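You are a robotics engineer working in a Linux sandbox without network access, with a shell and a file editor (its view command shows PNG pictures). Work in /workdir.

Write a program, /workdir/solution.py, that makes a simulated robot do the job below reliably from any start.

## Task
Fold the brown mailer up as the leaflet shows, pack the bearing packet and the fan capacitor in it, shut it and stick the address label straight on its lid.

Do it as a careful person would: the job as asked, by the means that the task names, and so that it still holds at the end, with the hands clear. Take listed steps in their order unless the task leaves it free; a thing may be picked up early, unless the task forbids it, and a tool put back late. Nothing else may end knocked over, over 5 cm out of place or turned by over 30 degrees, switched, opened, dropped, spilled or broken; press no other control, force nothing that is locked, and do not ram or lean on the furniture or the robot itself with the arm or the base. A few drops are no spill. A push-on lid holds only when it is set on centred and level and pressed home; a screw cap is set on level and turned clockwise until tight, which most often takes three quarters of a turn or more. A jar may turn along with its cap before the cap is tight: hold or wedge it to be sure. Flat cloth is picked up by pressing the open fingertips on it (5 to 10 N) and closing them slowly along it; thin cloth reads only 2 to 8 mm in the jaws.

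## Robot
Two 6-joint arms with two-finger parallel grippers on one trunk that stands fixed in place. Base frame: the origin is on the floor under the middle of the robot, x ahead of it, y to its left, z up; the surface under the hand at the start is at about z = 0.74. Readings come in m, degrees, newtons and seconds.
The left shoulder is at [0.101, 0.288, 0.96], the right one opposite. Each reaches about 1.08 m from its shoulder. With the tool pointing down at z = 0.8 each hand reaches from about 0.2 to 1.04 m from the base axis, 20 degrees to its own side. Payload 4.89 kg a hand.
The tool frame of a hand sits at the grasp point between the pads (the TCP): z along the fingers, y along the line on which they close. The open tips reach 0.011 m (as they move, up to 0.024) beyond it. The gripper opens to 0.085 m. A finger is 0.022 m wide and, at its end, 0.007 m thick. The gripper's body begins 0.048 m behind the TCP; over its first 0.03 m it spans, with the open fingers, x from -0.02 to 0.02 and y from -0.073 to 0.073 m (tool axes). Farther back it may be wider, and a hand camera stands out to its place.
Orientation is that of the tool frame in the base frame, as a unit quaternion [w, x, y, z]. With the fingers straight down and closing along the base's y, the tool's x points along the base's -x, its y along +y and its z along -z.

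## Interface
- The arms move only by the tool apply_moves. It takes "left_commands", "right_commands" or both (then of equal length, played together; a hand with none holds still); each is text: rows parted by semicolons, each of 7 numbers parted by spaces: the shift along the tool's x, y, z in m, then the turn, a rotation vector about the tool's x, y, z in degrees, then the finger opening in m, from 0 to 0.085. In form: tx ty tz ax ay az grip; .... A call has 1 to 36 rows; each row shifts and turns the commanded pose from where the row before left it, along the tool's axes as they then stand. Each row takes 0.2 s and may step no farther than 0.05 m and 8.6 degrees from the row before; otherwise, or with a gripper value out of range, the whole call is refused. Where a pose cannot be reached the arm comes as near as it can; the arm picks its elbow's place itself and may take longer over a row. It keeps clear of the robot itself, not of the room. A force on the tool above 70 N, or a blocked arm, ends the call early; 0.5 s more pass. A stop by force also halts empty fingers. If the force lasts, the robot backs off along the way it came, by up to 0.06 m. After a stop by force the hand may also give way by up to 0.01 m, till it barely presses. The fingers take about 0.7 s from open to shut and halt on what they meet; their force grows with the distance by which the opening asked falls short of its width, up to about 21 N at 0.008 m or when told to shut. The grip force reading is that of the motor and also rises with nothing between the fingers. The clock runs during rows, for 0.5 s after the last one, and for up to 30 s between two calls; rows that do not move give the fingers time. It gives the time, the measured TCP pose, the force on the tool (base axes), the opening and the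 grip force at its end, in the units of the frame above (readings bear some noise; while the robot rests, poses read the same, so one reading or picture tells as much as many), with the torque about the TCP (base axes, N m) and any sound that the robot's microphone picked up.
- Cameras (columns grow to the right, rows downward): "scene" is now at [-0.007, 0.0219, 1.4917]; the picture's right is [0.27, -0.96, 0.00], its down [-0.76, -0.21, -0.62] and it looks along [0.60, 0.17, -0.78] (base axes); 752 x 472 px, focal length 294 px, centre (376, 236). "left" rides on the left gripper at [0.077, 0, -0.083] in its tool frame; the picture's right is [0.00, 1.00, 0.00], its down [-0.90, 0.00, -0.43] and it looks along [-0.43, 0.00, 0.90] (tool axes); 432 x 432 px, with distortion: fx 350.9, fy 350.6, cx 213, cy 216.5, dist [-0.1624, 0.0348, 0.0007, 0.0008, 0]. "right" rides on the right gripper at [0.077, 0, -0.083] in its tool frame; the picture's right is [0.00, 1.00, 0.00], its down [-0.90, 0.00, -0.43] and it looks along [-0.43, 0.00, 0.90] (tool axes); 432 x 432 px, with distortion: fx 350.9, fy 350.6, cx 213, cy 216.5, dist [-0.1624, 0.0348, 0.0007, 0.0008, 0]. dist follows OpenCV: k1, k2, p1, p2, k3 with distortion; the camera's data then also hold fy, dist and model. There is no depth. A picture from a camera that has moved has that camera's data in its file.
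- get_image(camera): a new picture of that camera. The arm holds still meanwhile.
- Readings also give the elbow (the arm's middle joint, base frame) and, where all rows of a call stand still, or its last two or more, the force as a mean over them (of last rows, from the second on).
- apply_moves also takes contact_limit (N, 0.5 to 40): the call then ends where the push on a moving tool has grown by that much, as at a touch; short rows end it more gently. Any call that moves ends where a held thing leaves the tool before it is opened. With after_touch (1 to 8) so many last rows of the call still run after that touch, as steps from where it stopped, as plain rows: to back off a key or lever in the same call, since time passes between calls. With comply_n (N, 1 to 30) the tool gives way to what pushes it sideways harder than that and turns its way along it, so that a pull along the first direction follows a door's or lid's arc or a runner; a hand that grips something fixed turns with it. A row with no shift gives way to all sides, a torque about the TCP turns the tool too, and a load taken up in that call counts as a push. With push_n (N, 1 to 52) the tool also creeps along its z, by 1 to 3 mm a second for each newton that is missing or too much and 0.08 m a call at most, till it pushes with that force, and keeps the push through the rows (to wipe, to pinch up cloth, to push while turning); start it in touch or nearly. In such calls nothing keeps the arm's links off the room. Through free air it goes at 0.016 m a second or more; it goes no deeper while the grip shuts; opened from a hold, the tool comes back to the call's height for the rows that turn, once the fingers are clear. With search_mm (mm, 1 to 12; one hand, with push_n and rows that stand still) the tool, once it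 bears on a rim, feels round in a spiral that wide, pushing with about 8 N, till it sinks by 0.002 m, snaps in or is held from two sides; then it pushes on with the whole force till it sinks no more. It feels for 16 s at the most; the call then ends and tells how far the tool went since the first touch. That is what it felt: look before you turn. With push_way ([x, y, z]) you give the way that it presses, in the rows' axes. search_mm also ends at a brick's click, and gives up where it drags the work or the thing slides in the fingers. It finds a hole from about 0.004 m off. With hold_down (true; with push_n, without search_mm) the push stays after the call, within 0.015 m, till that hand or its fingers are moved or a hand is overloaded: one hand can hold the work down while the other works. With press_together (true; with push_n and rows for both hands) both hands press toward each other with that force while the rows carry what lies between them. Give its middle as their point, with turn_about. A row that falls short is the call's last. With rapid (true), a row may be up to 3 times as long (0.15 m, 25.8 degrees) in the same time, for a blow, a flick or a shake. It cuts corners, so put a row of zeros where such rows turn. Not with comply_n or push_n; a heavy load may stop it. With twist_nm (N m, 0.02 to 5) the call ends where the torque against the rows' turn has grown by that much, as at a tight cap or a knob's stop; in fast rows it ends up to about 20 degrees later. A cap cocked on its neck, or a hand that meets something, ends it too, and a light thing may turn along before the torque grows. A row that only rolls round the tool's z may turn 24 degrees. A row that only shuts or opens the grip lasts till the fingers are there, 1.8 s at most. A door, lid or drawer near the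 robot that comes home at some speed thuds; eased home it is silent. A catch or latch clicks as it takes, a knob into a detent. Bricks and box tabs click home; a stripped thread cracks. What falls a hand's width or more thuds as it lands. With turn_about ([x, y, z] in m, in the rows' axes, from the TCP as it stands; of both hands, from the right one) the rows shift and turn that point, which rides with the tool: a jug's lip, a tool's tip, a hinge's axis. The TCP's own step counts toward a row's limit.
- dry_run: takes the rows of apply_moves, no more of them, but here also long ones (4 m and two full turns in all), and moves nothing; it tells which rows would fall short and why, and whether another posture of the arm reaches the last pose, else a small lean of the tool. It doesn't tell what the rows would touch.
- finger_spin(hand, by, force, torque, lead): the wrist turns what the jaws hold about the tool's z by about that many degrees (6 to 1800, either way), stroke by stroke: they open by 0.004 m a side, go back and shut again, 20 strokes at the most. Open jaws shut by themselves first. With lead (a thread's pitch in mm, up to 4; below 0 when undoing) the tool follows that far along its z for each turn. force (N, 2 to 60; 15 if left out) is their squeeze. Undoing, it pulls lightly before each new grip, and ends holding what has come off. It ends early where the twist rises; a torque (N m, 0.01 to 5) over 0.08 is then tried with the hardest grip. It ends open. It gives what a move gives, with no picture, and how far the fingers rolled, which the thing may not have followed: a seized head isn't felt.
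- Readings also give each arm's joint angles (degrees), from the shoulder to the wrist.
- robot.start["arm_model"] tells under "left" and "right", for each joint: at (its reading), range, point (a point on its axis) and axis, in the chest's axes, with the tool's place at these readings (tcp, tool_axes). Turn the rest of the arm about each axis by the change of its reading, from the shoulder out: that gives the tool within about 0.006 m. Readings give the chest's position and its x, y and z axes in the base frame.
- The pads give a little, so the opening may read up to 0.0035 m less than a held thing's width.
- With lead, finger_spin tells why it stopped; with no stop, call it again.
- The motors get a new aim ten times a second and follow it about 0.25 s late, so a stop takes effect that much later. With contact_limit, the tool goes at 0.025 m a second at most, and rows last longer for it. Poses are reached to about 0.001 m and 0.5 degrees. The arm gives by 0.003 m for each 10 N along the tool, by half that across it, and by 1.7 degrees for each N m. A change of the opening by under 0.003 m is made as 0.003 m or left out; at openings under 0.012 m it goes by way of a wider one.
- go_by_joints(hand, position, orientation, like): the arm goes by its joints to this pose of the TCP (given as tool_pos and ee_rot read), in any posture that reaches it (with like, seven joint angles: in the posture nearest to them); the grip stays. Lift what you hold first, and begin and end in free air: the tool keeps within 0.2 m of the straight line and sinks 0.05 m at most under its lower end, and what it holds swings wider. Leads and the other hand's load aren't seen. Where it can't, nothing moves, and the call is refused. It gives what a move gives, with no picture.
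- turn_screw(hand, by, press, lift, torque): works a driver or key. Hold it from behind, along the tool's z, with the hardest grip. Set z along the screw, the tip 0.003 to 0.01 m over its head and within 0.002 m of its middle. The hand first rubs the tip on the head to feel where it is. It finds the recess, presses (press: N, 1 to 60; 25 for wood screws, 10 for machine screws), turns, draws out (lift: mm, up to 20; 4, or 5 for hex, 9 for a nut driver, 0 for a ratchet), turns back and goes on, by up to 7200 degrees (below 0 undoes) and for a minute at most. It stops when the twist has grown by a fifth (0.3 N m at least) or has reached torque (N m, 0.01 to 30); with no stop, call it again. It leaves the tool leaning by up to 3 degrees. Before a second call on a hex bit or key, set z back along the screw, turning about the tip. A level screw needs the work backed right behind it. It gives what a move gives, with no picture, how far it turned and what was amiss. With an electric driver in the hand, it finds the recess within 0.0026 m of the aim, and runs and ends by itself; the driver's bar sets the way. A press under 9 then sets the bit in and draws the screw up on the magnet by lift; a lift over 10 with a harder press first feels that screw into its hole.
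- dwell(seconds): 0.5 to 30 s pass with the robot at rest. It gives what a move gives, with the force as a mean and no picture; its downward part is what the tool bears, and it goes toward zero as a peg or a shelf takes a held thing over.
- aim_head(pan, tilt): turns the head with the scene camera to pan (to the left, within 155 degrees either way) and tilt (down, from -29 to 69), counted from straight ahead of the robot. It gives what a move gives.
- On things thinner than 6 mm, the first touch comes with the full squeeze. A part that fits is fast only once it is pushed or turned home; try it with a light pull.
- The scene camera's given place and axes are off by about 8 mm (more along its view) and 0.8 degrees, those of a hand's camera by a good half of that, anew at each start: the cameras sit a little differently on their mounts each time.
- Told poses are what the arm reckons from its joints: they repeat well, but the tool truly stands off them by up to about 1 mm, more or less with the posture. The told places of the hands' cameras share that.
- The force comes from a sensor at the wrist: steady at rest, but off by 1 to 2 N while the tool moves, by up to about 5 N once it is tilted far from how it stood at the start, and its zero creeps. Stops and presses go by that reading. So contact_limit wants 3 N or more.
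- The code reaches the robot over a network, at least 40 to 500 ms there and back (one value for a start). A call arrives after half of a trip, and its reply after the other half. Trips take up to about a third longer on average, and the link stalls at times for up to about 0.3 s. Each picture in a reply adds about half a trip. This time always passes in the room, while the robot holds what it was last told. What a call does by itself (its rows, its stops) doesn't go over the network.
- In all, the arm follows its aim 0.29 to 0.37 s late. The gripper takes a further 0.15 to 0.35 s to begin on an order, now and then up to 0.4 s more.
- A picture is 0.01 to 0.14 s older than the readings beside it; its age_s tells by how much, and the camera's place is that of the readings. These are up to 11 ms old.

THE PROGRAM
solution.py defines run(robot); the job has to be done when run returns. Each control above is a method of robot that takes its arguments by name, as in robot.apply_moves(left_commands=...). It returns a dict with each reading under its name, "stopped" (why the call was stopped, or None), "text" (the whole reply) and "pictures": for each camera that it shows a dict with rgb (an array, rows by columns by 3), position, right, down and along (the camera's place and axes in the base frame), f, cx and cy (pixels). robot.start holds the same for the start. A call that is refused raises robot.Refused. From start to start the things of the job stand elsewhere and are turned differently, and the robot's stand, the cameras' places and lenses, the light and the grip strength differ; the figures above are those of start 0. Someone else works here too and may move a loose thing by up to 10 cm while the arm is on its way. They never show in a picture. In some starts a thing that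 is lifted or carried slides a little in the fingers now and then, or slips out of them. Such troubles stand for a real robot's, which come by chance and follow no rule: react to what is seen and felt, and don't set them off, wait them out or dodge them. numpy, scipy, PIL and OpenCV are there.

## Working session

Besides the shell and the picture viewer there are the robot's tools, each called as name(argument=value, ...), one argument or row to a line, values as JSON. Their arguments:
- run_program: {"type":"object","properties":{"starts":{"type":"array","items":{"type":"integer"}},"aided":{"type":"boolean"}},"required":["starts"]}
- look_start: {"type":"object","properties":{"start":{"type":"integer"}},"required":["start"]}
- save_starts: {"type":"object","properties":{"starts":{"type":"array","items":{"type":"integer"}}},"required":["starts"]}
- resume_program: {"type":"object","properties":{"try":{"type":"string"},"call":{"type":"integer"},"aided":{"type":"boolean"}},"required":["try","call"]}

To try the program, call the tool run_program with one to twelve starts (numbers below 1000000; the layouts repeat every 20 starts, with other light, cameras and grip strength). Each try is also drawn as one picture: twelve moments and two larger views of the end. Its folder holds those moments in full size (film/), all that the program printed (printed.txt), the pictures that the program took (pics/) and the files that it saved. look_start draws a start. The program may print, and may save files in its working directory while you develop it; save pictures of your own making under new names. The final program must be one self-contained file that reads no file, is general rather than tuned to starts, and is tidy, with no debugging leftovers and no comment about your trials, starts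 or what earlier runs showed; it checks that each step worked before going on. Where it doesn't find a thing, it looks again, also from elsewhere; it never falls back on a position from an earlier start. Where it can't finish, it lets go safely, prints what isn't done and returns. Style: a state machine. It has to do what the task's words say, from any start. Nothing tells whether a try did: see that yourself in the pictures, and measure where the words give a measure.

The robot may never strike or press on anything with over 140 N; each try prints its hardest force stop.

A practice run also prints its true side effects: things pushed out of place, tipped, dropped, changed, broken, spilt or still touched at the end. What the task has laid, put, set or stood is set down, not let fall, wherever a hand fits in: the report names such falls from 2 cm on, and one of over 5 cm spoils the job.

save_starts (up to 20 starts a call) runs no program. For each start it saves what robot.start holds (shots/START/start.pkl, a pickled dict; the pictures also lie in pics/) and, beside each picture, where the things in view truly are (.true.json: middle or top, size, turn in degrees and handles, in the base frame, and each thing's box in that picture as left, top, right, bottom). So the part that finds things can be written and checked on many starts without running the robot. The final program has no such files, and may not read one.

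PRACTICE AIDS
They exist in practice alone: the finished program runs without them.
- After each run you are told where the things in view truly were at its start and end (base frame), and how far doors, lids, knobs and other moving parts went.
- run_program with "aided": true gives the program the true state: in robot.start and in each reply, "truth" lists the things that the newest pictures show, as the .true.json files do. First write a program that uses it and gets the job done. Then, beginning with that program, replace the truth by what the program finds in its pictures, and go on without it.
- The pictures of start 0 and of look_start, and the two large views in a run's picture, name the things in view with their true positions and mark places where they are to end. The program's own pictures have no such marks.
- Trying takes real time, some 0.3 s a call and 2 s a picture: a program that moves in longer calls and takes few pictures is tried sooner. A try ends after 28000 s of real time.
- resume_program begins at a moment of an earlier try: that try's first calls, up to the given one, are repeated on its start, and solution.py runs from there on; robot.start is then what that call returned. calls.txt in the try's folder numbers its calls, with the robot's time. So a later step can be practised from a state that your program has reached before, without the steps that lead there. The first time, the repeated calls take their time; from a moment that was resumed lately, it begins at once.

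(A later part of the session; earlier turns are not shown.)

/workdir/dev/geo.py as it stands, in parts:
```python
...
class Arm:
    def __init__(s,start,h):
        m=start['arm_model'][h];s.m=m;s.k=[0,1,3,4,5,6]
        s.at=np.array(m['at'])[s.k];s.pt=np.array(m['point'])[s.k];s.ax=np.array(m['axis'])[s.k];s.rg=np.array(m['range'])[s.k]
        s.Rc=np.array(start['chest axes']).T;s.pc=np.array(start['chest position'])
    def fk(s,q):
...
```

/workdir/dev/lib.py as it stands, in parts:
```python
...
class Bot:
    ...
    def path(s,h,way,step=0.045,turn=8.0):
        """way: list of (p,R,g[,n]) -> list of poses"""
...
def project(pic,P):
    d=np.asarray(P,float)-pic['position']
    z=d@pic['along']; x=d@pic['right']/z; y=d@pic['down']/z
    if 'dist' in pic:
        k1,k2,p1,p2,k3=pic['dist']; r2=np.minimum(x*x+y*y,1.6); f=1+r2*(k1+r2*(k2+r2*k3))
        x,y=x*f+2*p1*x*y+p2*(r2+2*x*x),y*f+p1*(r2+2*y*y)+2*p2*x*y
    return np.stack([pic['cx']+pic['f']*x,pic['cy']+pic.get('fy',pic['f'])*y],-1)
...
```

View /workdir/start0/pics/000_scene.png

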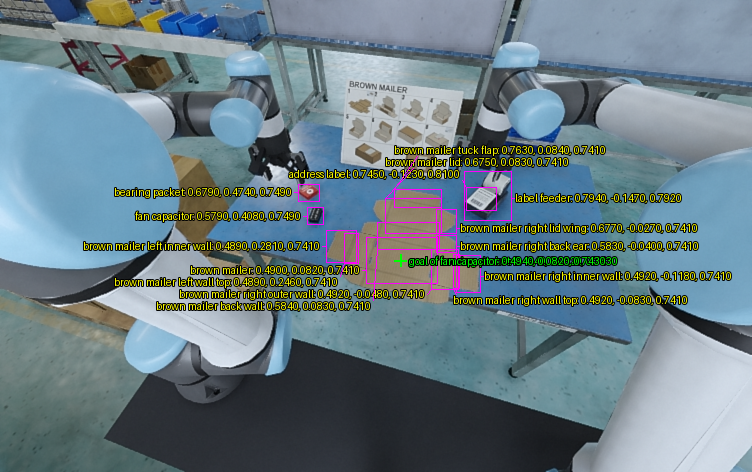

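```bash
cd /workdir; python3 - <<'E'
import pickle,cv2,numpy as np,json
ims=[]
for i in range(20):
    s=pickle.load(open(f'shots/{i}/start.pkl','rb'))
    im=s['pictures']['scene']['rgb'][40:400,100:700,::-1].copy()
    im=cv2.resize(im,None,fx=0.66,fy=0.66,interpolation=cv2.INTER_AREA)
    cv2.putText(im,str(i),(4,16),0,0.6,(0,255,255),2);ims.append(im)
    T={t['name']:t for t in json.load(open(f'shots/{i}/pics/000_scene.true.json'))['things']}
    f=lambda n:(f"({T[n]['centre'][0]*1000:.0f},{T[n]['centre'][1]*1000:.0f},{T[n]['yaw']:.0f})" if n in T else '-')
    print(i,'M',f('brown mailer'),'B',f('bearing packet'),'C',f('fan capacitor'),'F',f('label feeder'),'L',f('address label'),np.round(s['left_tool_pos'],2),np.round(s['right_tool_pos'],2),s['head pan, tilt'])
cv2.imwrite('dev/v.png',np.vstack([np.hstack(ims[r*4:r*4+4]) for r in range(5)]))
E
```

```text
0 M (490,82,-89) B (679,474,154) C (579,408,7) F (794,-147,-117) L (745,-123,-117) [0.5  0.42 0.98] [ 0.64 -0.07  0.98] [15.5, 51.6]
1 M (728,23,26) B (544,485,132) C (737,407,-172) F (630,-310,-124) L (585,-279,-124) [0.59 0.41 0.99] [ 0.63 -0.12  1.03] [9.9, 49.1]
2 M (589,108,167) B (444,358,59) C (431,257,-53) F (765,-230,-126) L (721,-198,-126) [0.51 0.42 1.  ] [ 0.61 -0.18  0.98] [13.1, 51.8]
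3 M (717,120,-171) B (726,363,16) C (606,441,-56) F (613,-227,-69) L (562,-246,-69) [0.59 0.35 1.01] [ 0.62 -0.12  1.  ] [9.8, 48.4]
4 M (741,93,-165) B (665,408,-1) C (781,328,121) F (850,-294,-127) L (806,-261,-127) [0.63 0.49 1.01] [ 0.6  -0.14  0.98] [1.2, 45.7]
5 M (650,256,-100) B (669,552,-132) C (881,460,125) F (847,-144,-97) L (792,-137,-97) [0.52 0.53 1.06] [ 0.56 -0.03  1.04] [14.0, 44.3]
6 M (563,84,-29) B (451,319,-131) C (552,485,167) F (565,-278,-82) L (510,-286,-82) [0.59 0.43 1.08] [ 0.63 -0.14  0.98] [8.6, 53.2]
7 M (665,-43,-73) B (923,271,-76) C (816,325,50) F - L (926,-406,-61) [0.6  0.3  1.04] [ 0.68 -0.23  1.03] [1.2, 45.7]
8 M (635,62,-103) B (930,150,-27) C (868,310,-43) F (880,-230,-87) L (825,-233,-87) [0.73 0.34 0.98] [ 0.66 -0.18  1.  ] [0.1, 45.6]
9 M (722,-57,-56) B (668,227,20) C (869,235,-149) F (766,-466,-80) L (711,-475,-80) [0.53 0.19 1.04] [ 0.67 -0.32  1.03] [-11.3, 48.6]
10 M (713,56,-124) B (620,395,1) C (784,376,58) F - L (882,-254,-64) [0.58 0.42 1.04] [ 0.54 -0.15  0.99] [5.7, 45.2]
11 M (603,13,-73) B (604,372,-109) C (642,256,-84) F - L (807,-191,-68) [0.68 0.37 1.02] [ 0.54 -0.13  1.05] [3.9, 46.9]
12 M (654,74,127) B (764,315,51) C (621,412,-149) F (656,-278,-82) L (601,-286,-82) [0.62 0.35 1.  ] [ 0.55 -0.09  1.07] [4.0, 48.5]
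13 M (624,17,-64) B (633,322,-167) C (780,321,145) F (785,-245,-60) L (737,-273,-60) [0.5  0.25 1.06] [ 0.63 -0.24  1.01] [4.8, 48.7]
14 M (699,-147,73) B (567,123,88) C (724,217,-34) F - L (809,-424,-83) [0.6  0.2  0.99] [ 0.57 -0.4   1.06] [-10.5, 47.8]
15 M (631,30,-115) B (618,330,-152) C (727,376,120) F (803,-272,-81) L (748,-281,-81) [0.68 0.43 1.06] [ 0.63 -0.22  1.07] [4.4, 49.2]
16 M (718,-102,-97) B (605,190,-152) C (733,326,32) F (816,-395,-67) L (766,-416,-67) [0.55 0.22 1.02] [ 0.55 -0.24  1.04] [-6.6, 46.1]
17 M (611,143,-161) B (751,313,-2) C (623,372,75) F (767,-244,-121) L (720,-216,-121) [0.55 0.34 1.07] [ 0.55 -0.1   1.02] [5.6, 49.6]
18 M (614,72,-123) B (538,375,17) C (644,333,-66) F - L (789,-250,-100) [0.51 0.33 1.07] [ 0.56 -0.08  0.98] [10.2, 50.4]
19 M (581,209,-78) B (721,434,15) C (624,496,103) F (648,-211,-113) L (598,-190,-113) [0.47 0.47 0.99] [ 0.56 -0.04  1.05] [14.8, 49.4]
```

View /workdir/dev/v.png

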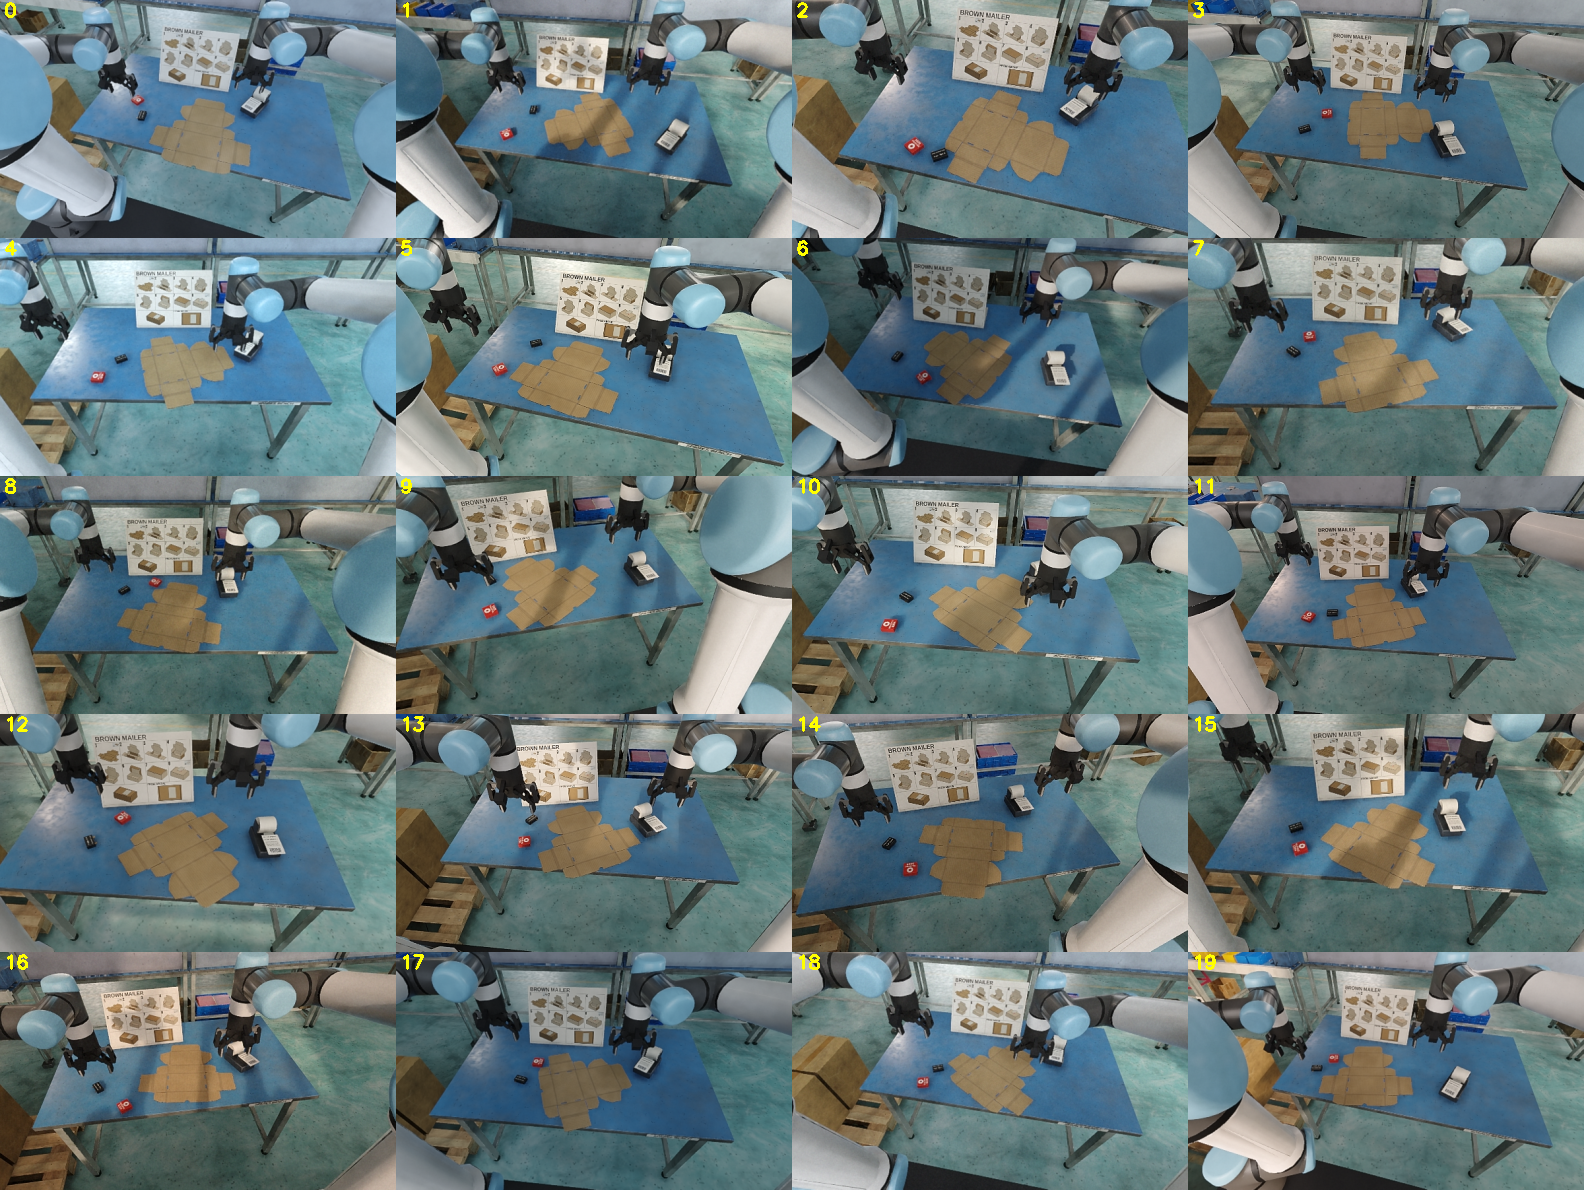

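```bash
cd /workdir; grep -h -i "stop" runs/02[3-8]_start0/texts.txt | sed 's/[0-9.]\+/N/g' | cut -c1-260 | sort | uniq -c | sort -rn | head -8; python3 - <<'E'
import sys;sys.path.insert(0,'dev')
from lib import *
import pickle,json
for i in range(0,20,1):
    s=pickle.load(open(f'shots/{i}/start.pkl','rb'))
    T={t['name']:t for t in json.load(open(f'shots/{i}/pics/000_scene.true.json'))['things']}
    o=f'{i:2d} '
    for cam in('scene','left','right'):
        p=s['pictures'][cam];im=p['rgb'].reshape(-1,3).astype(float)
        c=(im[:,0]-im[:,2])/(im.sum(1)+30)
        if cam=='scene':
            m=np.array(T['brown mailer']['centre']);px=project(p,m).astype(int)
            card=np.median(p['rgb'][px[1]-8:px[1]+8,px[0]-8:px[0]+8].reshape(-1,3),0)
            o+=f"card{card.astype(int)} "
            px=project(p,m*[1,0,1]+[0,m[1]-0.5,0]).astype(int)
            o+=f"tab{np.median(p['rgb'][px[1]-8:px[1]+8,px[0]-8:px[0]+8].reshape(-1,3),0).astype(int)} "
            im2=p['rgb'][430:460,350:400].reshape(-1,3);o+=f"low{np.median(im2,0).astype(int)}"
        else: o+=f" {cam[0]}:{np.percentile(c,[5,30,50,98]).round(2)}"
    print(o,s['pictures']['scene']['f'])
m=s['arm_model']['left'];print({k:np.round(v,3).tolist() if k!='note' and not isinstance(v,str) else v for k,v in m.items()})
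E
```

```text
     34 stops so far: N, the hardest at N N
     10 stopped in row N (right hand): the held thing left the tool; the commanded pose is now the measured one
      4 stopped in row N (left hand): the force on the tool passed its limit at N N (the readings are from after the stop); the commanded pose is now the measured one
      3 stopped in row N (left hand): the held thing left the tool; the commanded pose is now the measured one
 0 card[145 132 105] tab[ 75 116 152] low[36 39 44] l:[-0.23 -0.21 -0.19  0.11] r:[-0.26 -0.23 -0.1   0.08] 293.8
 1 card[123 101  69] tab[ 83 126 153] low[28 29 30] l:[-0.27 -0.23 -0.21  0.18] r:[-0.27 -0.23 -0.14  0.16] 292.5
 2 card[149 126  90] tab[ 73 115 146] low[35 36 37] l:[-0.24 -0.22 -0.2   0.15] r:[-0.25 -0.21 -0.07  0.15] 370.9
 3 card[134 112  79] tab[ 64 100 125] low[27 27 28] l:[-0.26 -0.23 -0.21  0.13] r:[-0.24 -0.2  -0.01  0.15] 312.0
 4 card[163 152 119] tab[ 74 133 178] low[38 44 49] l:[-0.25 -0.22 -0.2   0.15] r:[-0.26 -0.22 -0.1   0.12] 339.9
 5 card[158 132  88] tab[ 72 120 152] low[105 136 128] l:[-0.24 -0.2  -0.07  0.2 ] r:[-0.24 -0.22 -0.09  0.15] 368.8
 6 card[106  88  62] tab[ 70 103 127] low[29 29 30] l:[-0.29 -0.26 -0.23  0.13] r:[-0.3  -0.24 -0.18  0.16] 293.6
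 7 card[135 114  79] tab[ 86 125 150] low[69 93 88] l:[-0.23 -0.2  -0.15  0.17] r:[-0.22 -0.18 -0.09  0.18] 390.3
 8 card[135 112  74] tab[ 81 125 146] low[37 41 38] l:[-0.27 -0.24 -0.23  0.14] r:[-0.22 -0.16 -0.13  0.19] 325.7
 9 card[132 109  71] tab[ 65  96 120] low[35 35 33] l:[-0.21 -0.11 -0.06  0.2 ] r:[-0.24 -0.19 -0.17  0.17] 349.2
10 card[141 122  87] tab[ 92 126 146] low[ 84 113 109] l:[-0.23 -0.18 -0.14  0.17] r:[-0.21 -0.11 -0.08  0.14] 380.2
11 card[138 109  75] tab[ 75 100 120] low[31 29 29] l:[-0.24 -0.21 -0.2   0.17] r:[-0.26 -0.21 -0.07  0.15] 294.0
12 card[140 116  79] tab[ 70 110 140] low[31 31 31] l:[-0.23 -0.2  -0.18  0.18] r:[-0.22 -0.19  0.02  0.17] 365.7
13 card[145 120  83] tab[ 64 100 129] low[32 32 32] l:[-0.22 -0.11 -0.07  0.18] r:[-0.23 -0.19 -0.16  0.17] 324.1
14 card[117  95  62] tab[ 78 108 126] low[30 28 27] l:[-0.24 -0.21 -0.19  0.16] r:[-0.23 -0.18 -0.15  0.18] 346.1
15 card[139 113  76] tab[ 70 100 122] low[36 36 35] l:[-0.26 -0.23 -0.22  0.15] r:[-0.25 -0.2  -0.15  0.17] 378.5
16 card[173 133  87] tab[ 91 118 132] low[31 28 26] l:[-0.23 -0.18 -0.1   0.2 ] r:[-0.23 -0.1  -0.07  0.18] 324.8
17 card[111  96  72] tab[ 44  81 113] low[22 24 27] l:[-0.3  -0.27 -0.25  0.12] r:[-0.28 -0.26 -0.22  0.13] 314.5
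18 card[152 132  96] tab[ 67 111 146] low[27 28 30] l:[-0.23 -0.2  -0.11  0.16] r:[-0.23 -0.19  0.01  0.15] 299.5
19 card[136 110  75] tab[ 65 101 130] low[30 29 29] l:[-0.22 -0.16 -0.05  0.2 ] r:[-0.24 -0.21 -0.16  0.16] 293.3Traceback (most recent call last):
  File "<stdin>", line 20, in <module>
    return _wrapfunc(a, 'round', decimals=decimals, out=out)
    return _wrapit(obj, method, *args, **kwds)
    result = getattr(arr, method)(*args, **kwds)
numpy._core._exceptions._UFuncOutputCastingError: Cannot cast ufunc 'multiply' output from dtype('float64') to dtype('bool') with casting rule 'same_kind'
```

```bash
cd /workdir; python3 - <<'E'
import pickle,cv2,numpy as np
ims=[]
for i,c in ((0,'right'),(2,'left'),(6,'right'),(4,'left'),(12,'right'),(16,'left'),(18,'right'),(9,'left')):
    s=pickle.load(open(f'shots/{i}/start.pkl','rb'))
    im=s['pictures'][c]['rgb'][::-1,::-1,::-1].copy();cv2.putText(im,f'{i}{c}',(4,16),0,0.6,(0,255,255),2);ims.append(im)
cv2.imwrite('dev/v.png',np.vstack([np.hstack(ims[r*4:r*4+4]) for r in range(2)]))
E
```

```text
(no output)
```

View /workdir/dev/v.png

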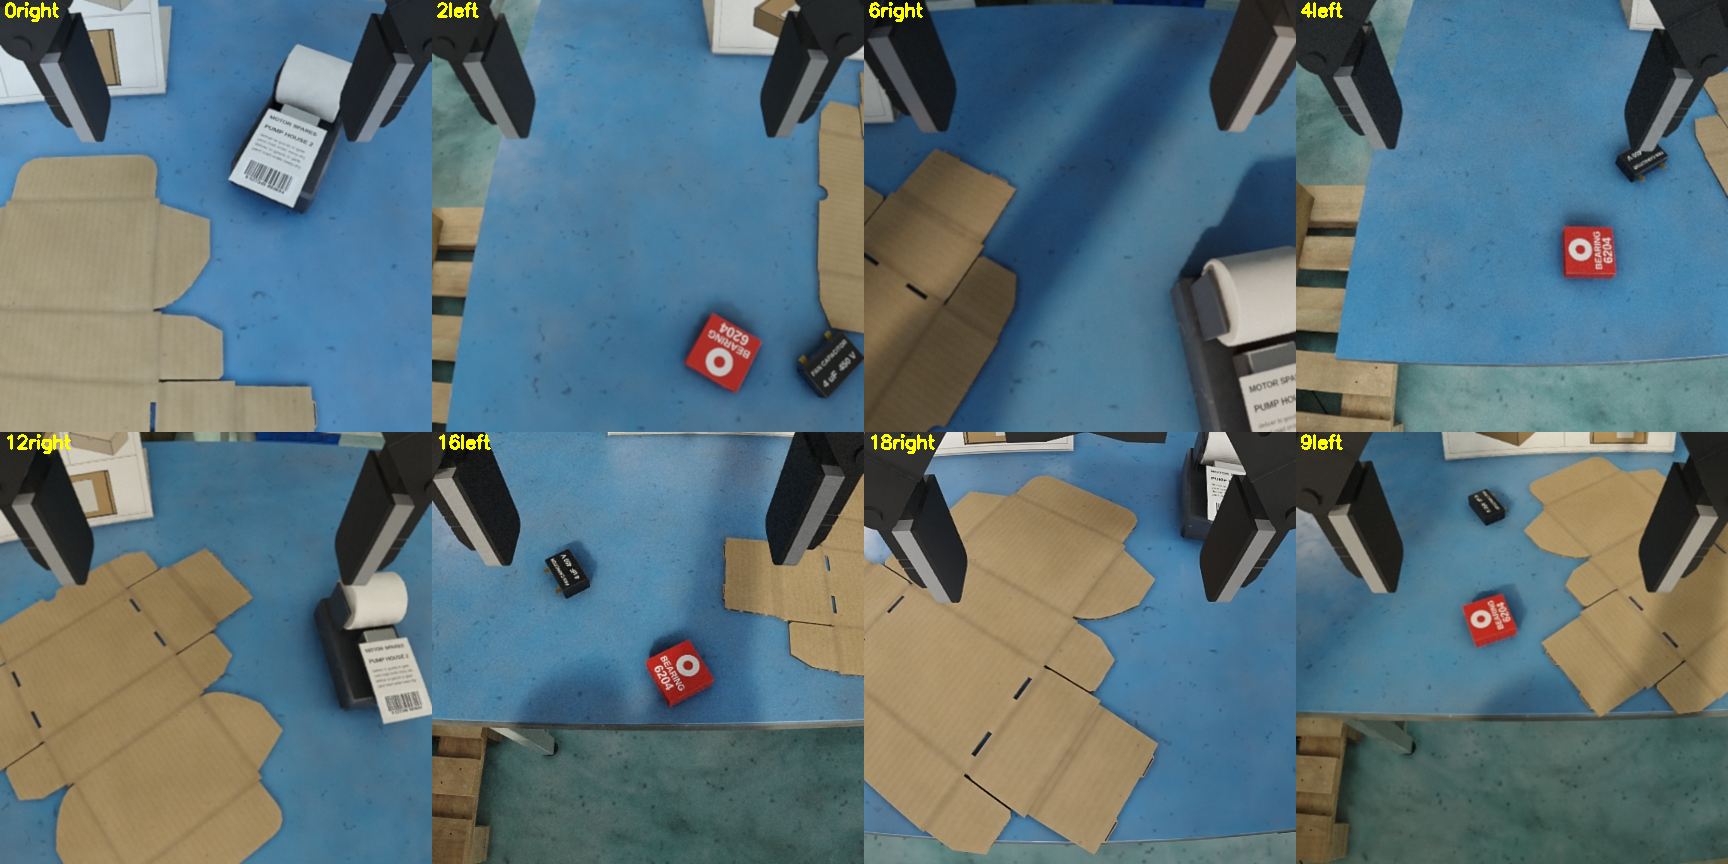

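```bash
cd /workdir; mkdir -p dev/src; cat > dev/src/a_geometry.py <<'E'
"""Folds a flat mailer, packs two goods in it, shuts it and sticks a label on its lid.

Lengths are in mm, angles in degrees and forces in N. A thing's own axes are u, v and z,
with z counted up from the table. On the mailer u runs from the middle of the bottom
toward the lid and v to the left.
"""
import itertools
import re
from collections import namedtuple
from functools import cached_property

import cv2
import numpy as np
from scipy.sparse import coo_matrix
from scipy.sparse.csgraph import dijkstra
from scipy.spatial.transform import Rotation

LEFT, RIGHT = 1, -1
SIDES = (LEFT, RIGHT)
HAND = {LEFT: "left", RIGHT: "right"}
TABLE = 740.0
ALONG, ACROSS, UP = np.eye(3)


class Trouble(Exception):
    """A step did not go as it should."""


# ---------------------------------------------------------------- geometry

def vec(*values):
    return np.array(values, float)


def cos(angle):
    return np.cos(np.radians(angle))


def sin(angle):
    return np.sin(np.radians(angle))


def wrap(angle, period=360):
    return (angle + period / 2) % period - period / 2


def rotation(vector):
    """The matrix of a rotation vector."""
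    return cv2.Rodrigues(np.radians(np.asarray(vector, float)))[0]


def rotation_vector(matrix):
    return Rotation.from_matrix(matrix).as_rotvec(degrees=True)


class Frame:
    """Upright axes that stand on the table."""

    def __init__(self, x=0.0, y=0.0, yaw=0.0):
        self.origin = vec(x, y, TABLE)
        self.yaw = yaw
        self.axes = rotation(UP * yaw)

    @classmethod
    def of(cls, state):
        return cls(state["x"], state["y"], state["yaw"])

    def point(self, local):
        return self.origin + np.asarray(local, float) @ self.axes.T

    def local(self, point):
        return (point - self.origin) @ self.axes


# ---------------------------------------------------------------- the things

Panel = namedtuple("Panel", "outline parent hinge axis", defaults=(None, None, None))


def symmetric(points):
    return points + [(u, -v) for u, v in reversed(points)]


def rectangle(length, width):
    return symmetric([(-length / 2, width / 2), (length / 2, width / 2)])


CARD = 3.0
HALF_DEPTH, HALF_WIDTH = 61.6, 98.2
WALL, LID, TUCK = 63.0, 119.7, 55.7
EAR_HINGE, EAR_END, WING_HINGE = 95.0, 151.0, 87.0
LID_HINGE = vec(63.0, 0, 64.6)
BOX_TOP = 66.0


def mailer_panels():
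    """The blank's panels as they lie flat; those that come in pairs are named with their side."""
    panels = {
        "bottom": Panel(rectangle(2 * HALF_DEPTH, 2 * HALF_WIDTH)),
        "front": Panel(symmetric([(-122, 96), (-HALF_DEPTH, 96)]), "bottom", -HALF_DEPTH * ALONG, ACROSS),
        "back": Panel(symmetric([(HALF_DEPTH, 96), (124.6, 96)]), "bottom", HALF_DEPTH * ALONG, -ACROSS),
        "lid": Panel(symmetric([(124.6, WING_HINGE), (244.3, WING_HINGE)]), "back", 124.6 * ALONG, -ACROSS),
        "tuck": Panel(symmetric([(244.3, 81), (282, 81), (295, 76), (300, 63)]), "lid", 244.3 * ALONG, -ACROSS),
    }
    ear = [(63, EAR_HINGE), (63, EAR_END), (105, EAR_END), (118, 127), (120, EAR_HINGE)]
    wing = [(128, WING_HINGE), (131, 97), (140, 110), (179, 138), (219, 138), (237, 100), (237, WING_HINGE)]
    for side in SIDES:
        for name, parent, outline in (
            ("front ear", "front", [(-u, v) for u, v in ear]),
            ("back ear", "back", ear),
            ("wing", "lid", wing),
            ("outer", "bottom", [(-HALF_DEPTH, HALF_WIDTH), (-HALF_DEPTH, 161.3),
                                 (HALF_DEPTH, 161.3), (HALF_DEPTH, HALF_WIDTH)]),
            ("top", ("outer", side), [(-58, 161.3), (-58, 168), (58, 168), (58, 161.3)]),
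            ("inner", ("top", side), [(-57.5, 168), (-54, 227.5), (54, 227.5), (57.5, 168)]),
        ):
            panels[name, side] = Panel([(u, side * v) for u, v in outline], parent,
                                       side * outline[0][1] * ACROSS, side * ALONG)
    return panels


class Shape:
    """Convex panels of one colour and thickness, joined by hinges.

    A state of it is a dict of x, y, yaw and, where they are not zero, its height z, its
    pitch and the angles of its hinges.
    """

    def __init__(self, colour, thickness, spacing, panels):
        self.colour, self.thickness, self.panels = colour, thickness, panels
        self.corners = [np.array([(u, v, z * thickness / 2) for u, v in panel.outline for z in (-1, 1)])
                        for panel in panels.values()]
        owners, points, headings = [], [], []
        for index, panel in enumerate(panels.values()):
            corners = np.array([(u, v, 0.0) for u, v in panel.outline])
            for start, end in zip(corners, np.roll(corners, -1, axis=0)):
                length = np.linalg.norm(end - start)
                count = max(1, round(length / spacing))
                for share in (np.arange(count) + 0.5) / count:
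                    owners.append(index)
                    points.append(start + share * (end - start))
                    headings.append((end - start) / length)
        self.owners, self.points, self.headings = np.array(owners), np.array(points), np.array(headings)

    def places(self, state):
        """The rotations and shifts of all panels."""
        places = {}
        for name, panel in self.panels.items():
            if panel.parent is None:
                axes = rotation(UP * state["yaw"]) @ rotation(ACROSS * state.get("pitch", 0))
                places[name] = axes, vec(state["x"], state["y"], TABLE + state.get("z", 0) + self.thickness / 2)
            else:
                axes, shift = places[panel.parent]
                fold = rotation(panel.axis * state.get(name, 0))
                places[name] = axes @ fold, shift + axes @ (panel.hinge - fold @ panel.hinge)
        return tuple(np.array(part) for part in zip(*places.values()))

    def place(self, state, owners, points):
        axes, shifts = self.places(state)
        return np.einsum("nij,nj->ni", axes[owners], points) + shifts[owners]


MAILER = Shape("card", CARD, 7, mailer_panels())
LABEL = Shape("white", 0.2, 4, {"label": Panel(rectangle(90, 60))})
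E
cat > dev/src/b_vision.py <<'E'


# ---------------------------------------------------------------- vision

Colour = namedtuple("Colour", "contrast inside outside")
Outline = namedtuple("Outline", "owners points pixels normals")


class View:
    """One picture, freed of its distortion. `mount` is the camera's shift and turn off its told place."""

    def __init__(self, picture, mount):
        self.mount = mount
        self.origin = 1000 * np.array(picture["position"], float)
        self.axes = np.array([picture["right"], picture["down"], picture["along"]], float)
        self.focal = vec(picture["f"], picture.get("fy", picture["f"]))
        self.centre = vec(picture["cx"], picture["cy"])
        self.rgb = np.asarray(picture["rgb"], np.float32)
        if "dist" in picture:
            self.undistort(np.array(picture["dist"], float))
        self.size = np.array(self.rgb.shape[1::-1])

    def undistort(self, coefficients, border=30):
        def matrix():
            return np.array([[self.focal[0], 0, self.centre[0]], [0, self.focal[1], self.centre[1]], [0, 0, 1]])

        before = matrix()
        self.centre = self.centre + border
        size = tuple(length + 2 * border for length in self.rgb.shape[1::-1])
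        maps = cv2.initUndistortRectifyMap(before, coefficients, None, matrix(), size, cv2.CV_32FC1)
        self.rgb = cv2.remap(self.rgb, *maps, cv2.INTER_LINEAR)

    def project(self, points):
        seen = ((points - self.origin) @ self.axes.T - self.mount[:3]) @ rotation(self.mount[3:])
        return self.centre + self.focal * seen[..., :2] / np.maximum(seen[..., 2:], 1)

    @staticmethod
    def sample(image, pixels):
        pixels = np.clip(pixels, -1e4, 1e4).astype(np.float32)
        return cv2.remap(image.astype(np.float32, copy=False), pixels[..., 0], pixels[..., 1], cv2.INTER_LINEAR)

    @cached_property
    def colours(self):
        """For each colour: a picture that steps down at a thing's edge, and what counts as in and out."""
        smooth = cv2.GaussianBlur(self.rgb, (0, 0), 0.8)
        red, green, blue = np.moveaxis(smooth + 8, -1, 0)
        warmth, blueness, redness = np.log(red / blue), np.log(blue / green), np.log(red / green)
        bluish = (warmth < -0.25) & (blueness > 0.07)
        if bluish.sum() < 500:
            bluish = warmth <= np.percentile(warmth, 2)
        table_warmth, table_blueness, level = (np.median(part[bluish]) for part in (warmth, blueness, blue))
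        warmth = warmth - (table_warmth + 0.6) / 2
        brightness = np.maximum(red, blue) / level
        whiteness = np.minimum(red, blue) / level
        cool = (warmth < -0.12) & (brightness > 0.2)
        table = (warmth < -0.25) & (blueness > table_blueness - 0.14) & (brightness > 0.25)
        card = (warmth > 0.17) & (redness < 0.45) & (brightness > 0.25)
        warm = (red - np.exp(table_warmth) * blue) / level
        return {
            "table": Colour(2 * (blue - green) / level, table, ~table),
            "card": Colour(warm, card, cool),
            "red": Colour(warm, (redness > 0.6) & (warmth > 0.5), table | card),
            "black": Colour(-brightness, (brightness < 0.55) & (np.abs(warmth + 0.1) < 0.3), table | card),
            "white": Colour(whiteness, (whiteness > 0.85) & (np.abs(warmth) < 0.3), whiteness < 0.8),
        }

    def outline(self, shape, state, margin=2.5):
        """The points of the shape that lie on its outline in this picture, with their outward normals."""
        axes, shifts = shape.places(state)
        mask = np.zeros(self.rgb.shape[:2], np.uint8)
        for corners, turn, shift in zip(shape.corners, axes, shifts):
            pixels = np.clip(self.project(corners @ turn.T + shift), -1e4, 1e4)
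            cv2.fillConvexPoly(mask, cv2.convexHull(np.round(16 * pixels).astype(np.int32)), 1, shift=4)

        def pixels_of(points):
            return self.project(shape.place(state, shape.owners, points))

        middle = pixels_of(shape.points)
        heading = pixels_of(shape.points + shape.headings) - middle
        normals = heading[:, ::-1] * (1, -1) / (np.linalg.norm(heading, axis=1, keepdims=True) + 1e-9)
        half = UP * shape.thickness / 2
        upward = np.where(np.sum((pixels_of(shape.points + half) - middle) * normals, axis=1) > 0, 1, -1)
        parts = []
        for sign in (1, -1):
            points = shape.points + sign * upward[:, None] * half
            pixels = pixels_of(points)
            across = pixels[:, None] + vec(-1, margin, 2 * margin)[:, None] * sign * normals[:, None]
            covered = self.sample(mask, across)
            keep = (covered[:, 0] > 0.5) & (covered[:, 1:].max(axis=1) < 0.5)
            keep &= np.all((pixels > 6) & (pixels < self.size - 6), axis=1)
            keep &= self.sample(self.rgb[..., 2], across).min(axis=1) > 0
            parts.append((shape.owners[keep], points[keep], pixels[keep], sign * normals[keep]))
        return Outline(*(np.concatenate(column) for column in zip(*parts)))

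    def edges(self, colour, pixels, normals, reach):
        """How far out along each normal the colour ends; nan where it does not."""
        if not len(pixels):
            return np.zeros(0)
        offsets = np.arange(-reach - 2.5, reach + 2.6, 0.5)
        across = pixels[:, None] + offsets[:, None] * normals[:, None]
        contrast, inside, outside = (self.sample(image, across) for image in self.colours[colour])
        step = contrast[:, 3:-7] - contrast[:, 7:-3]
        offsets = offsets[5:-5]
        before, peak, after = step[:, :-2], step[:, 1:-1], step[:, 2:]
        valid = (inside[:, 1:-11] > 0.4) & (outside[:, 11:-1] > 0.4)
        valid &= (peak >= before) & (peak > after) & (peak > 0.05)
        score = valid * peak / (1 + (2 * offsets[1:-1] / reach) ** 2)
        best = np.arange(len(score)), score.argmax(axis=1)
        bend = np.minimum(before[best] - 2 * peak[best] + after[best], -1e-6)
        found = offsets[1:-1][best[1]] + 0.25 * (before[best] - after[best]) / bend
        return np.where(valid[best], found, np.nan)


def search(shape, views, state, shifts, turns, blur):
    """The best match of the shape's outline among the given shifts and turns of a state."""
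    frame = Frame.of(state)
    scores = np.zeros((len(turns), len(shifts)))
    moves = np.column_stack([shifts, np.zeros(len(shifts))])
    for view in views:
        outline = view.outline(shape, state)
        if not len(outline.pixels):
            continue
        pick = slice(None, None, len(outline.pixels) // 100 + 1)
        points = shape.place(state, outline.owners[pick], outline.points[pick])
        outward = outline.normals[pick] @ view.axes[:2]
        rays = points - view.origin
        if shape.thickness < blur and np.ptp(points[:, 2]) < blur:
            outward = outward - rays * outward[:, 2:] / rays[:, 2:]
        outward *= blur / np.linalg.norm(outward, axis=1, keepdims=True)
        _, inside, outside = view.colours[shape.colour]
        for index, turn in enumerate(turns):
            for image, sign in ((inside, -1), (outside, 1)):
                probes = frame.origin + (points + sign * outward - frame.origin) @ rotation(UP * turn).T
                likeness = view.sample(image, view.project(probes + moves[:, None]))
                scores[index] += np.log(likeness.mean(axis=1) + 0.15)
    turn, shift = np.unravel_index(scores.argmax(), scores.shape)
    return {**state, "x": state["x"] + shifts[shift][0], "y": state["y"] + shifts[shift][1],
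            "yaw": wrap(state["yaw"] + turns[turn])}


def grid(half_x, half_y, step):
    return np.array(list(itertools.product(np.arange(-half_x, half_x + 1, step),
                                           np.arange(-half_y, half_y + 1, step))), float)


def fit(shape, views, state, spreads, reaches=(10, 6, 4, 3, 3), mounts=()):
    """Lays the shape's outline on the edges in the views, and returns the state that does so.

    `spreads` tells which values of the state are free and how far they may be off.
    `mounts` lists cameras' mounts, each with such spreads; they are corrected in place.
    """
    state = dict(state)
    slots = [(state, name, spread) for name, spread in spreads.items()]
    slots += [(mount, index, spread) for mount, six in mounts for index, spread in enumerate(six)]
    for name in spreads:
        state.setdefault(name, 0.0)
    prior = np.array([holder[key] for holder, key, _ in slots], float)
    scale = np.array([spread for _, _, spread in slots], float)
    for reach in reaches:
        matches = []
        for view in views:
            outline = view.outline(shape, state)
            found = view.edges(shape.colour, outline.pixels, outline.normals, reach)
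            keep = ~np.isnan(found)
            matches.append((view, Outline(*(column[keep] for column in outline)), found[keep]))

        def misses():
            return np.concatenate([
                np.sum((view.project(shape.place(state, outline.owners, outline.points)) - outline.pixels)
                       * outline.normals, axis=1) - found for view, outline, found in matches])

        miss = misses()
        slopes = np.zeros((len(miss), len(slots)))
        for column, (holder, key, _) in enumerate(slots):
            holder[key] += 0.01
            slopes[:, column] = (misses() - miss) / 0.01
            holder[key] -= 0.01
        strayed = np.array([holder[key] for holder, key, _ in slots]) - prior
        change = np.zeros(len(slots))
        for width in (reach / 2, reach / 3, reach / 4, reach / 4):
            weighted = slopes.T / (1 + ((miss + slopes @ change) / width) ** 2) ** 2 / 4
            change = -np.linalg.solve(weighted @ slopes + np.diag(scale ** -2), weighted @ miss + strayed / scale ** 2)
        for (holder, key, _), amount in zip(slots, change):
            holder[key] += amount
    return state


def agreement(shape, views, state, tolerance=1.5):
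    """The share of the shape's outline that lies on edges in the views."""
    hits = []
    for view in views:
        outline = view.outline(shape, state)
        hits.extend(np.abs(view.edges(shape.colour, outline.pixels, outline.normals, 3)) < tolerance)
    return sum(hits) / max(len(hits), 20)
E
cat > dev/t_vis.py <<'E'
import sys,pickle,json,time
src=open('/workdir/dev/src/a_geometry.py').read()+open('/workdir/dev/src/b_vision.py').read()
exec(src)
ims=[]
for i in range(20):
    s=pickle.load(open(f'/workdir/shots/{i}/start.pkl','rb'))
    T={t['name']:t for t in json.load(open(f'/workdir/shots/{i}/pics/000_scene.true.json'))['things']}
    m=T['brown mailer'];t0=time.time()
    v=View(s['pictures']['scene'],np.zeros(6))
    st=search(MAILER,[v],dict(x=650,y=0,yaw=0),grid(300,450,25),np.arange(0,360,10),18)
    st=search(MAILER,[v],st,grid(24,24,6),np.arange(-9,10,3),7)
    t1=time.time()
    f=fit(MAILER,[v],st,dict(x=30,y=30,yaw=10),mounts=[(v.mount,[5,5,8,.6,.6,.6])])
    e=lambda f:np.round([f['x']-m['centre'][0]*1000,f['y']-m['centre'][1]*1000,wrap(f['yaw']-m['yaw']-90)],1)
    print(i,e(st),e(f),round(agreement(MAILER,[v],f),2),v.mount.round(1),round(t1-t0,1),round(time.time()-t1,1))
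    if i in(2,6,12,16):
        c=v.colours;o=np.zeros(v.rgb.shape,np.uint8)
        for n,col in(('table',(200,80,0)),('black',(90,90,90)),('white',(255,255,255)),('card',(0,150,200)),('red',(0,0,255))): o[c[n].inside]=col
        ims.append(o)
cv2.imwrite('/workdir/dev/v.png',np.vstack([np.hstack(ims[:2]),np.hstack(ims[2:])]))
E
python3 dev/t_vis.py
```

```text
0 [10. -1. -1.] [ 3.7 -2.1 -0.7] 0.81 [ 0.   1.3  4.9 -0.4 -0.   0. ] 0.3 0.0
1 [  3. -10.   1.] [-8.1 -8.4  0.7] 0.93 [ 0.1  1.6  5.8 -0.4 -0.1  0.1] 0.2 0.0
2 [-8. -8.  0.] [-5.8 -8.5 -0.4] 0.96 [-0.   0.4  1.1  0.2  0.  -0. ] 0.2 0.0
3 [ 8. 11.  1.] [-1.4 10.   1. ] 0.91 [ 0.   0.6  2.8 -0.2 -0.1  0.1] 0.2 0.0
4 [  9. -12.  -1.] [ -2.8 -10.3   0.3] 0.9 [ 0.1  1.3  4.6 -0.2 -0.1  0.1] 0.2 0.0
5 [-13.  -6.   0.] [-4.  -8.4  0.2] 0.98 [-0.1  0.6  0.6  0.3  0.2 -0.3] 0.2 0.0
6 [ 0.  3. -1.] [-0.4  2.8  0. ] 0.96 [-0.  -0.  -0.1 -0.1 -0.1  0.1] 0.2 0.0
7 [10. 24.  0.] [ 1.4 23.4  0.3] 0.94 [-0.   2.4  7.2 -0.2  0.  -0. ] 0.2 0.0
8 [-16.   0.   0.] [-16.3  -5.6   0.4] 0.96 [-0.2  2.5  6.5  0.   0.2 -0.2] 0.2 0.0
9 [16. -5. -1.] [ 2.2 -1.1 -0.3] 0.94 [ 0.   1.9  7.1 -0.6 -0.1  0.1] 0.2 0.0
10 [-13.  13.   1.] [-10.    9.7   0.7] 0.84 [-0.1  0.9  2.   0.2  0.1 -0.2] 0.2 0.0
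11 [ -3. -13.   0.] [ 0.7 -8.3 -1. ] 0.96 [ 0.1  0.9  2.   0.2 -0.1  0.1] 0.2 0.0
12 [21. 25.  3.] [-12.7   4.2   0.2] 0.88 [-0.5  5.1 18.5 -1.3  0.  -0.1] 0.2 0.0
13 [ 14. -17.   1.] [-2.3 -6.6 -0.7] 0.95 [ 0.3  2.8  9.9 -0.4 -0.3  0.3] 0.2 0.0
14 [13. 15.  0.] [ 0.2 13.1  0.3] 0.94 [-0.1  1.9  6.6 -0.4  0.2 -0.2] 0.2 0.0
15 [-25.   7.  -1.] [-9.7  2.4 -0. ] 0.93 [-0.2 -0.9 -4.3  0.5  0.2 -0.2] 0.2 0.0
16 [  1. -11.   1.] [-4.3 -6.8  1.5] 0.98 [ 0.1  1.8  5.3 -0.2 -0.3  0.3] 0.2 0.0
17 [-11. -18.   1.] [ -3.8 -15.3   0.4] 0.95 [ 0.1 -0.1 -1.1  0.2 -0.2  0.2] 0.2 0.0
18 [ 11. -10.   0.] [  0.  -10.8  -0.3] 0.89 [ 0.   1.4  5.6 -0.5  0.1 -0.1] 0.2 0.0
19 [13. -9.  1.] [ 8.6 -6.3  1. ] 0.93 [ 0.1  1.6  5.1 -0.1 -0.2  0.2] 0.2 0.0
```

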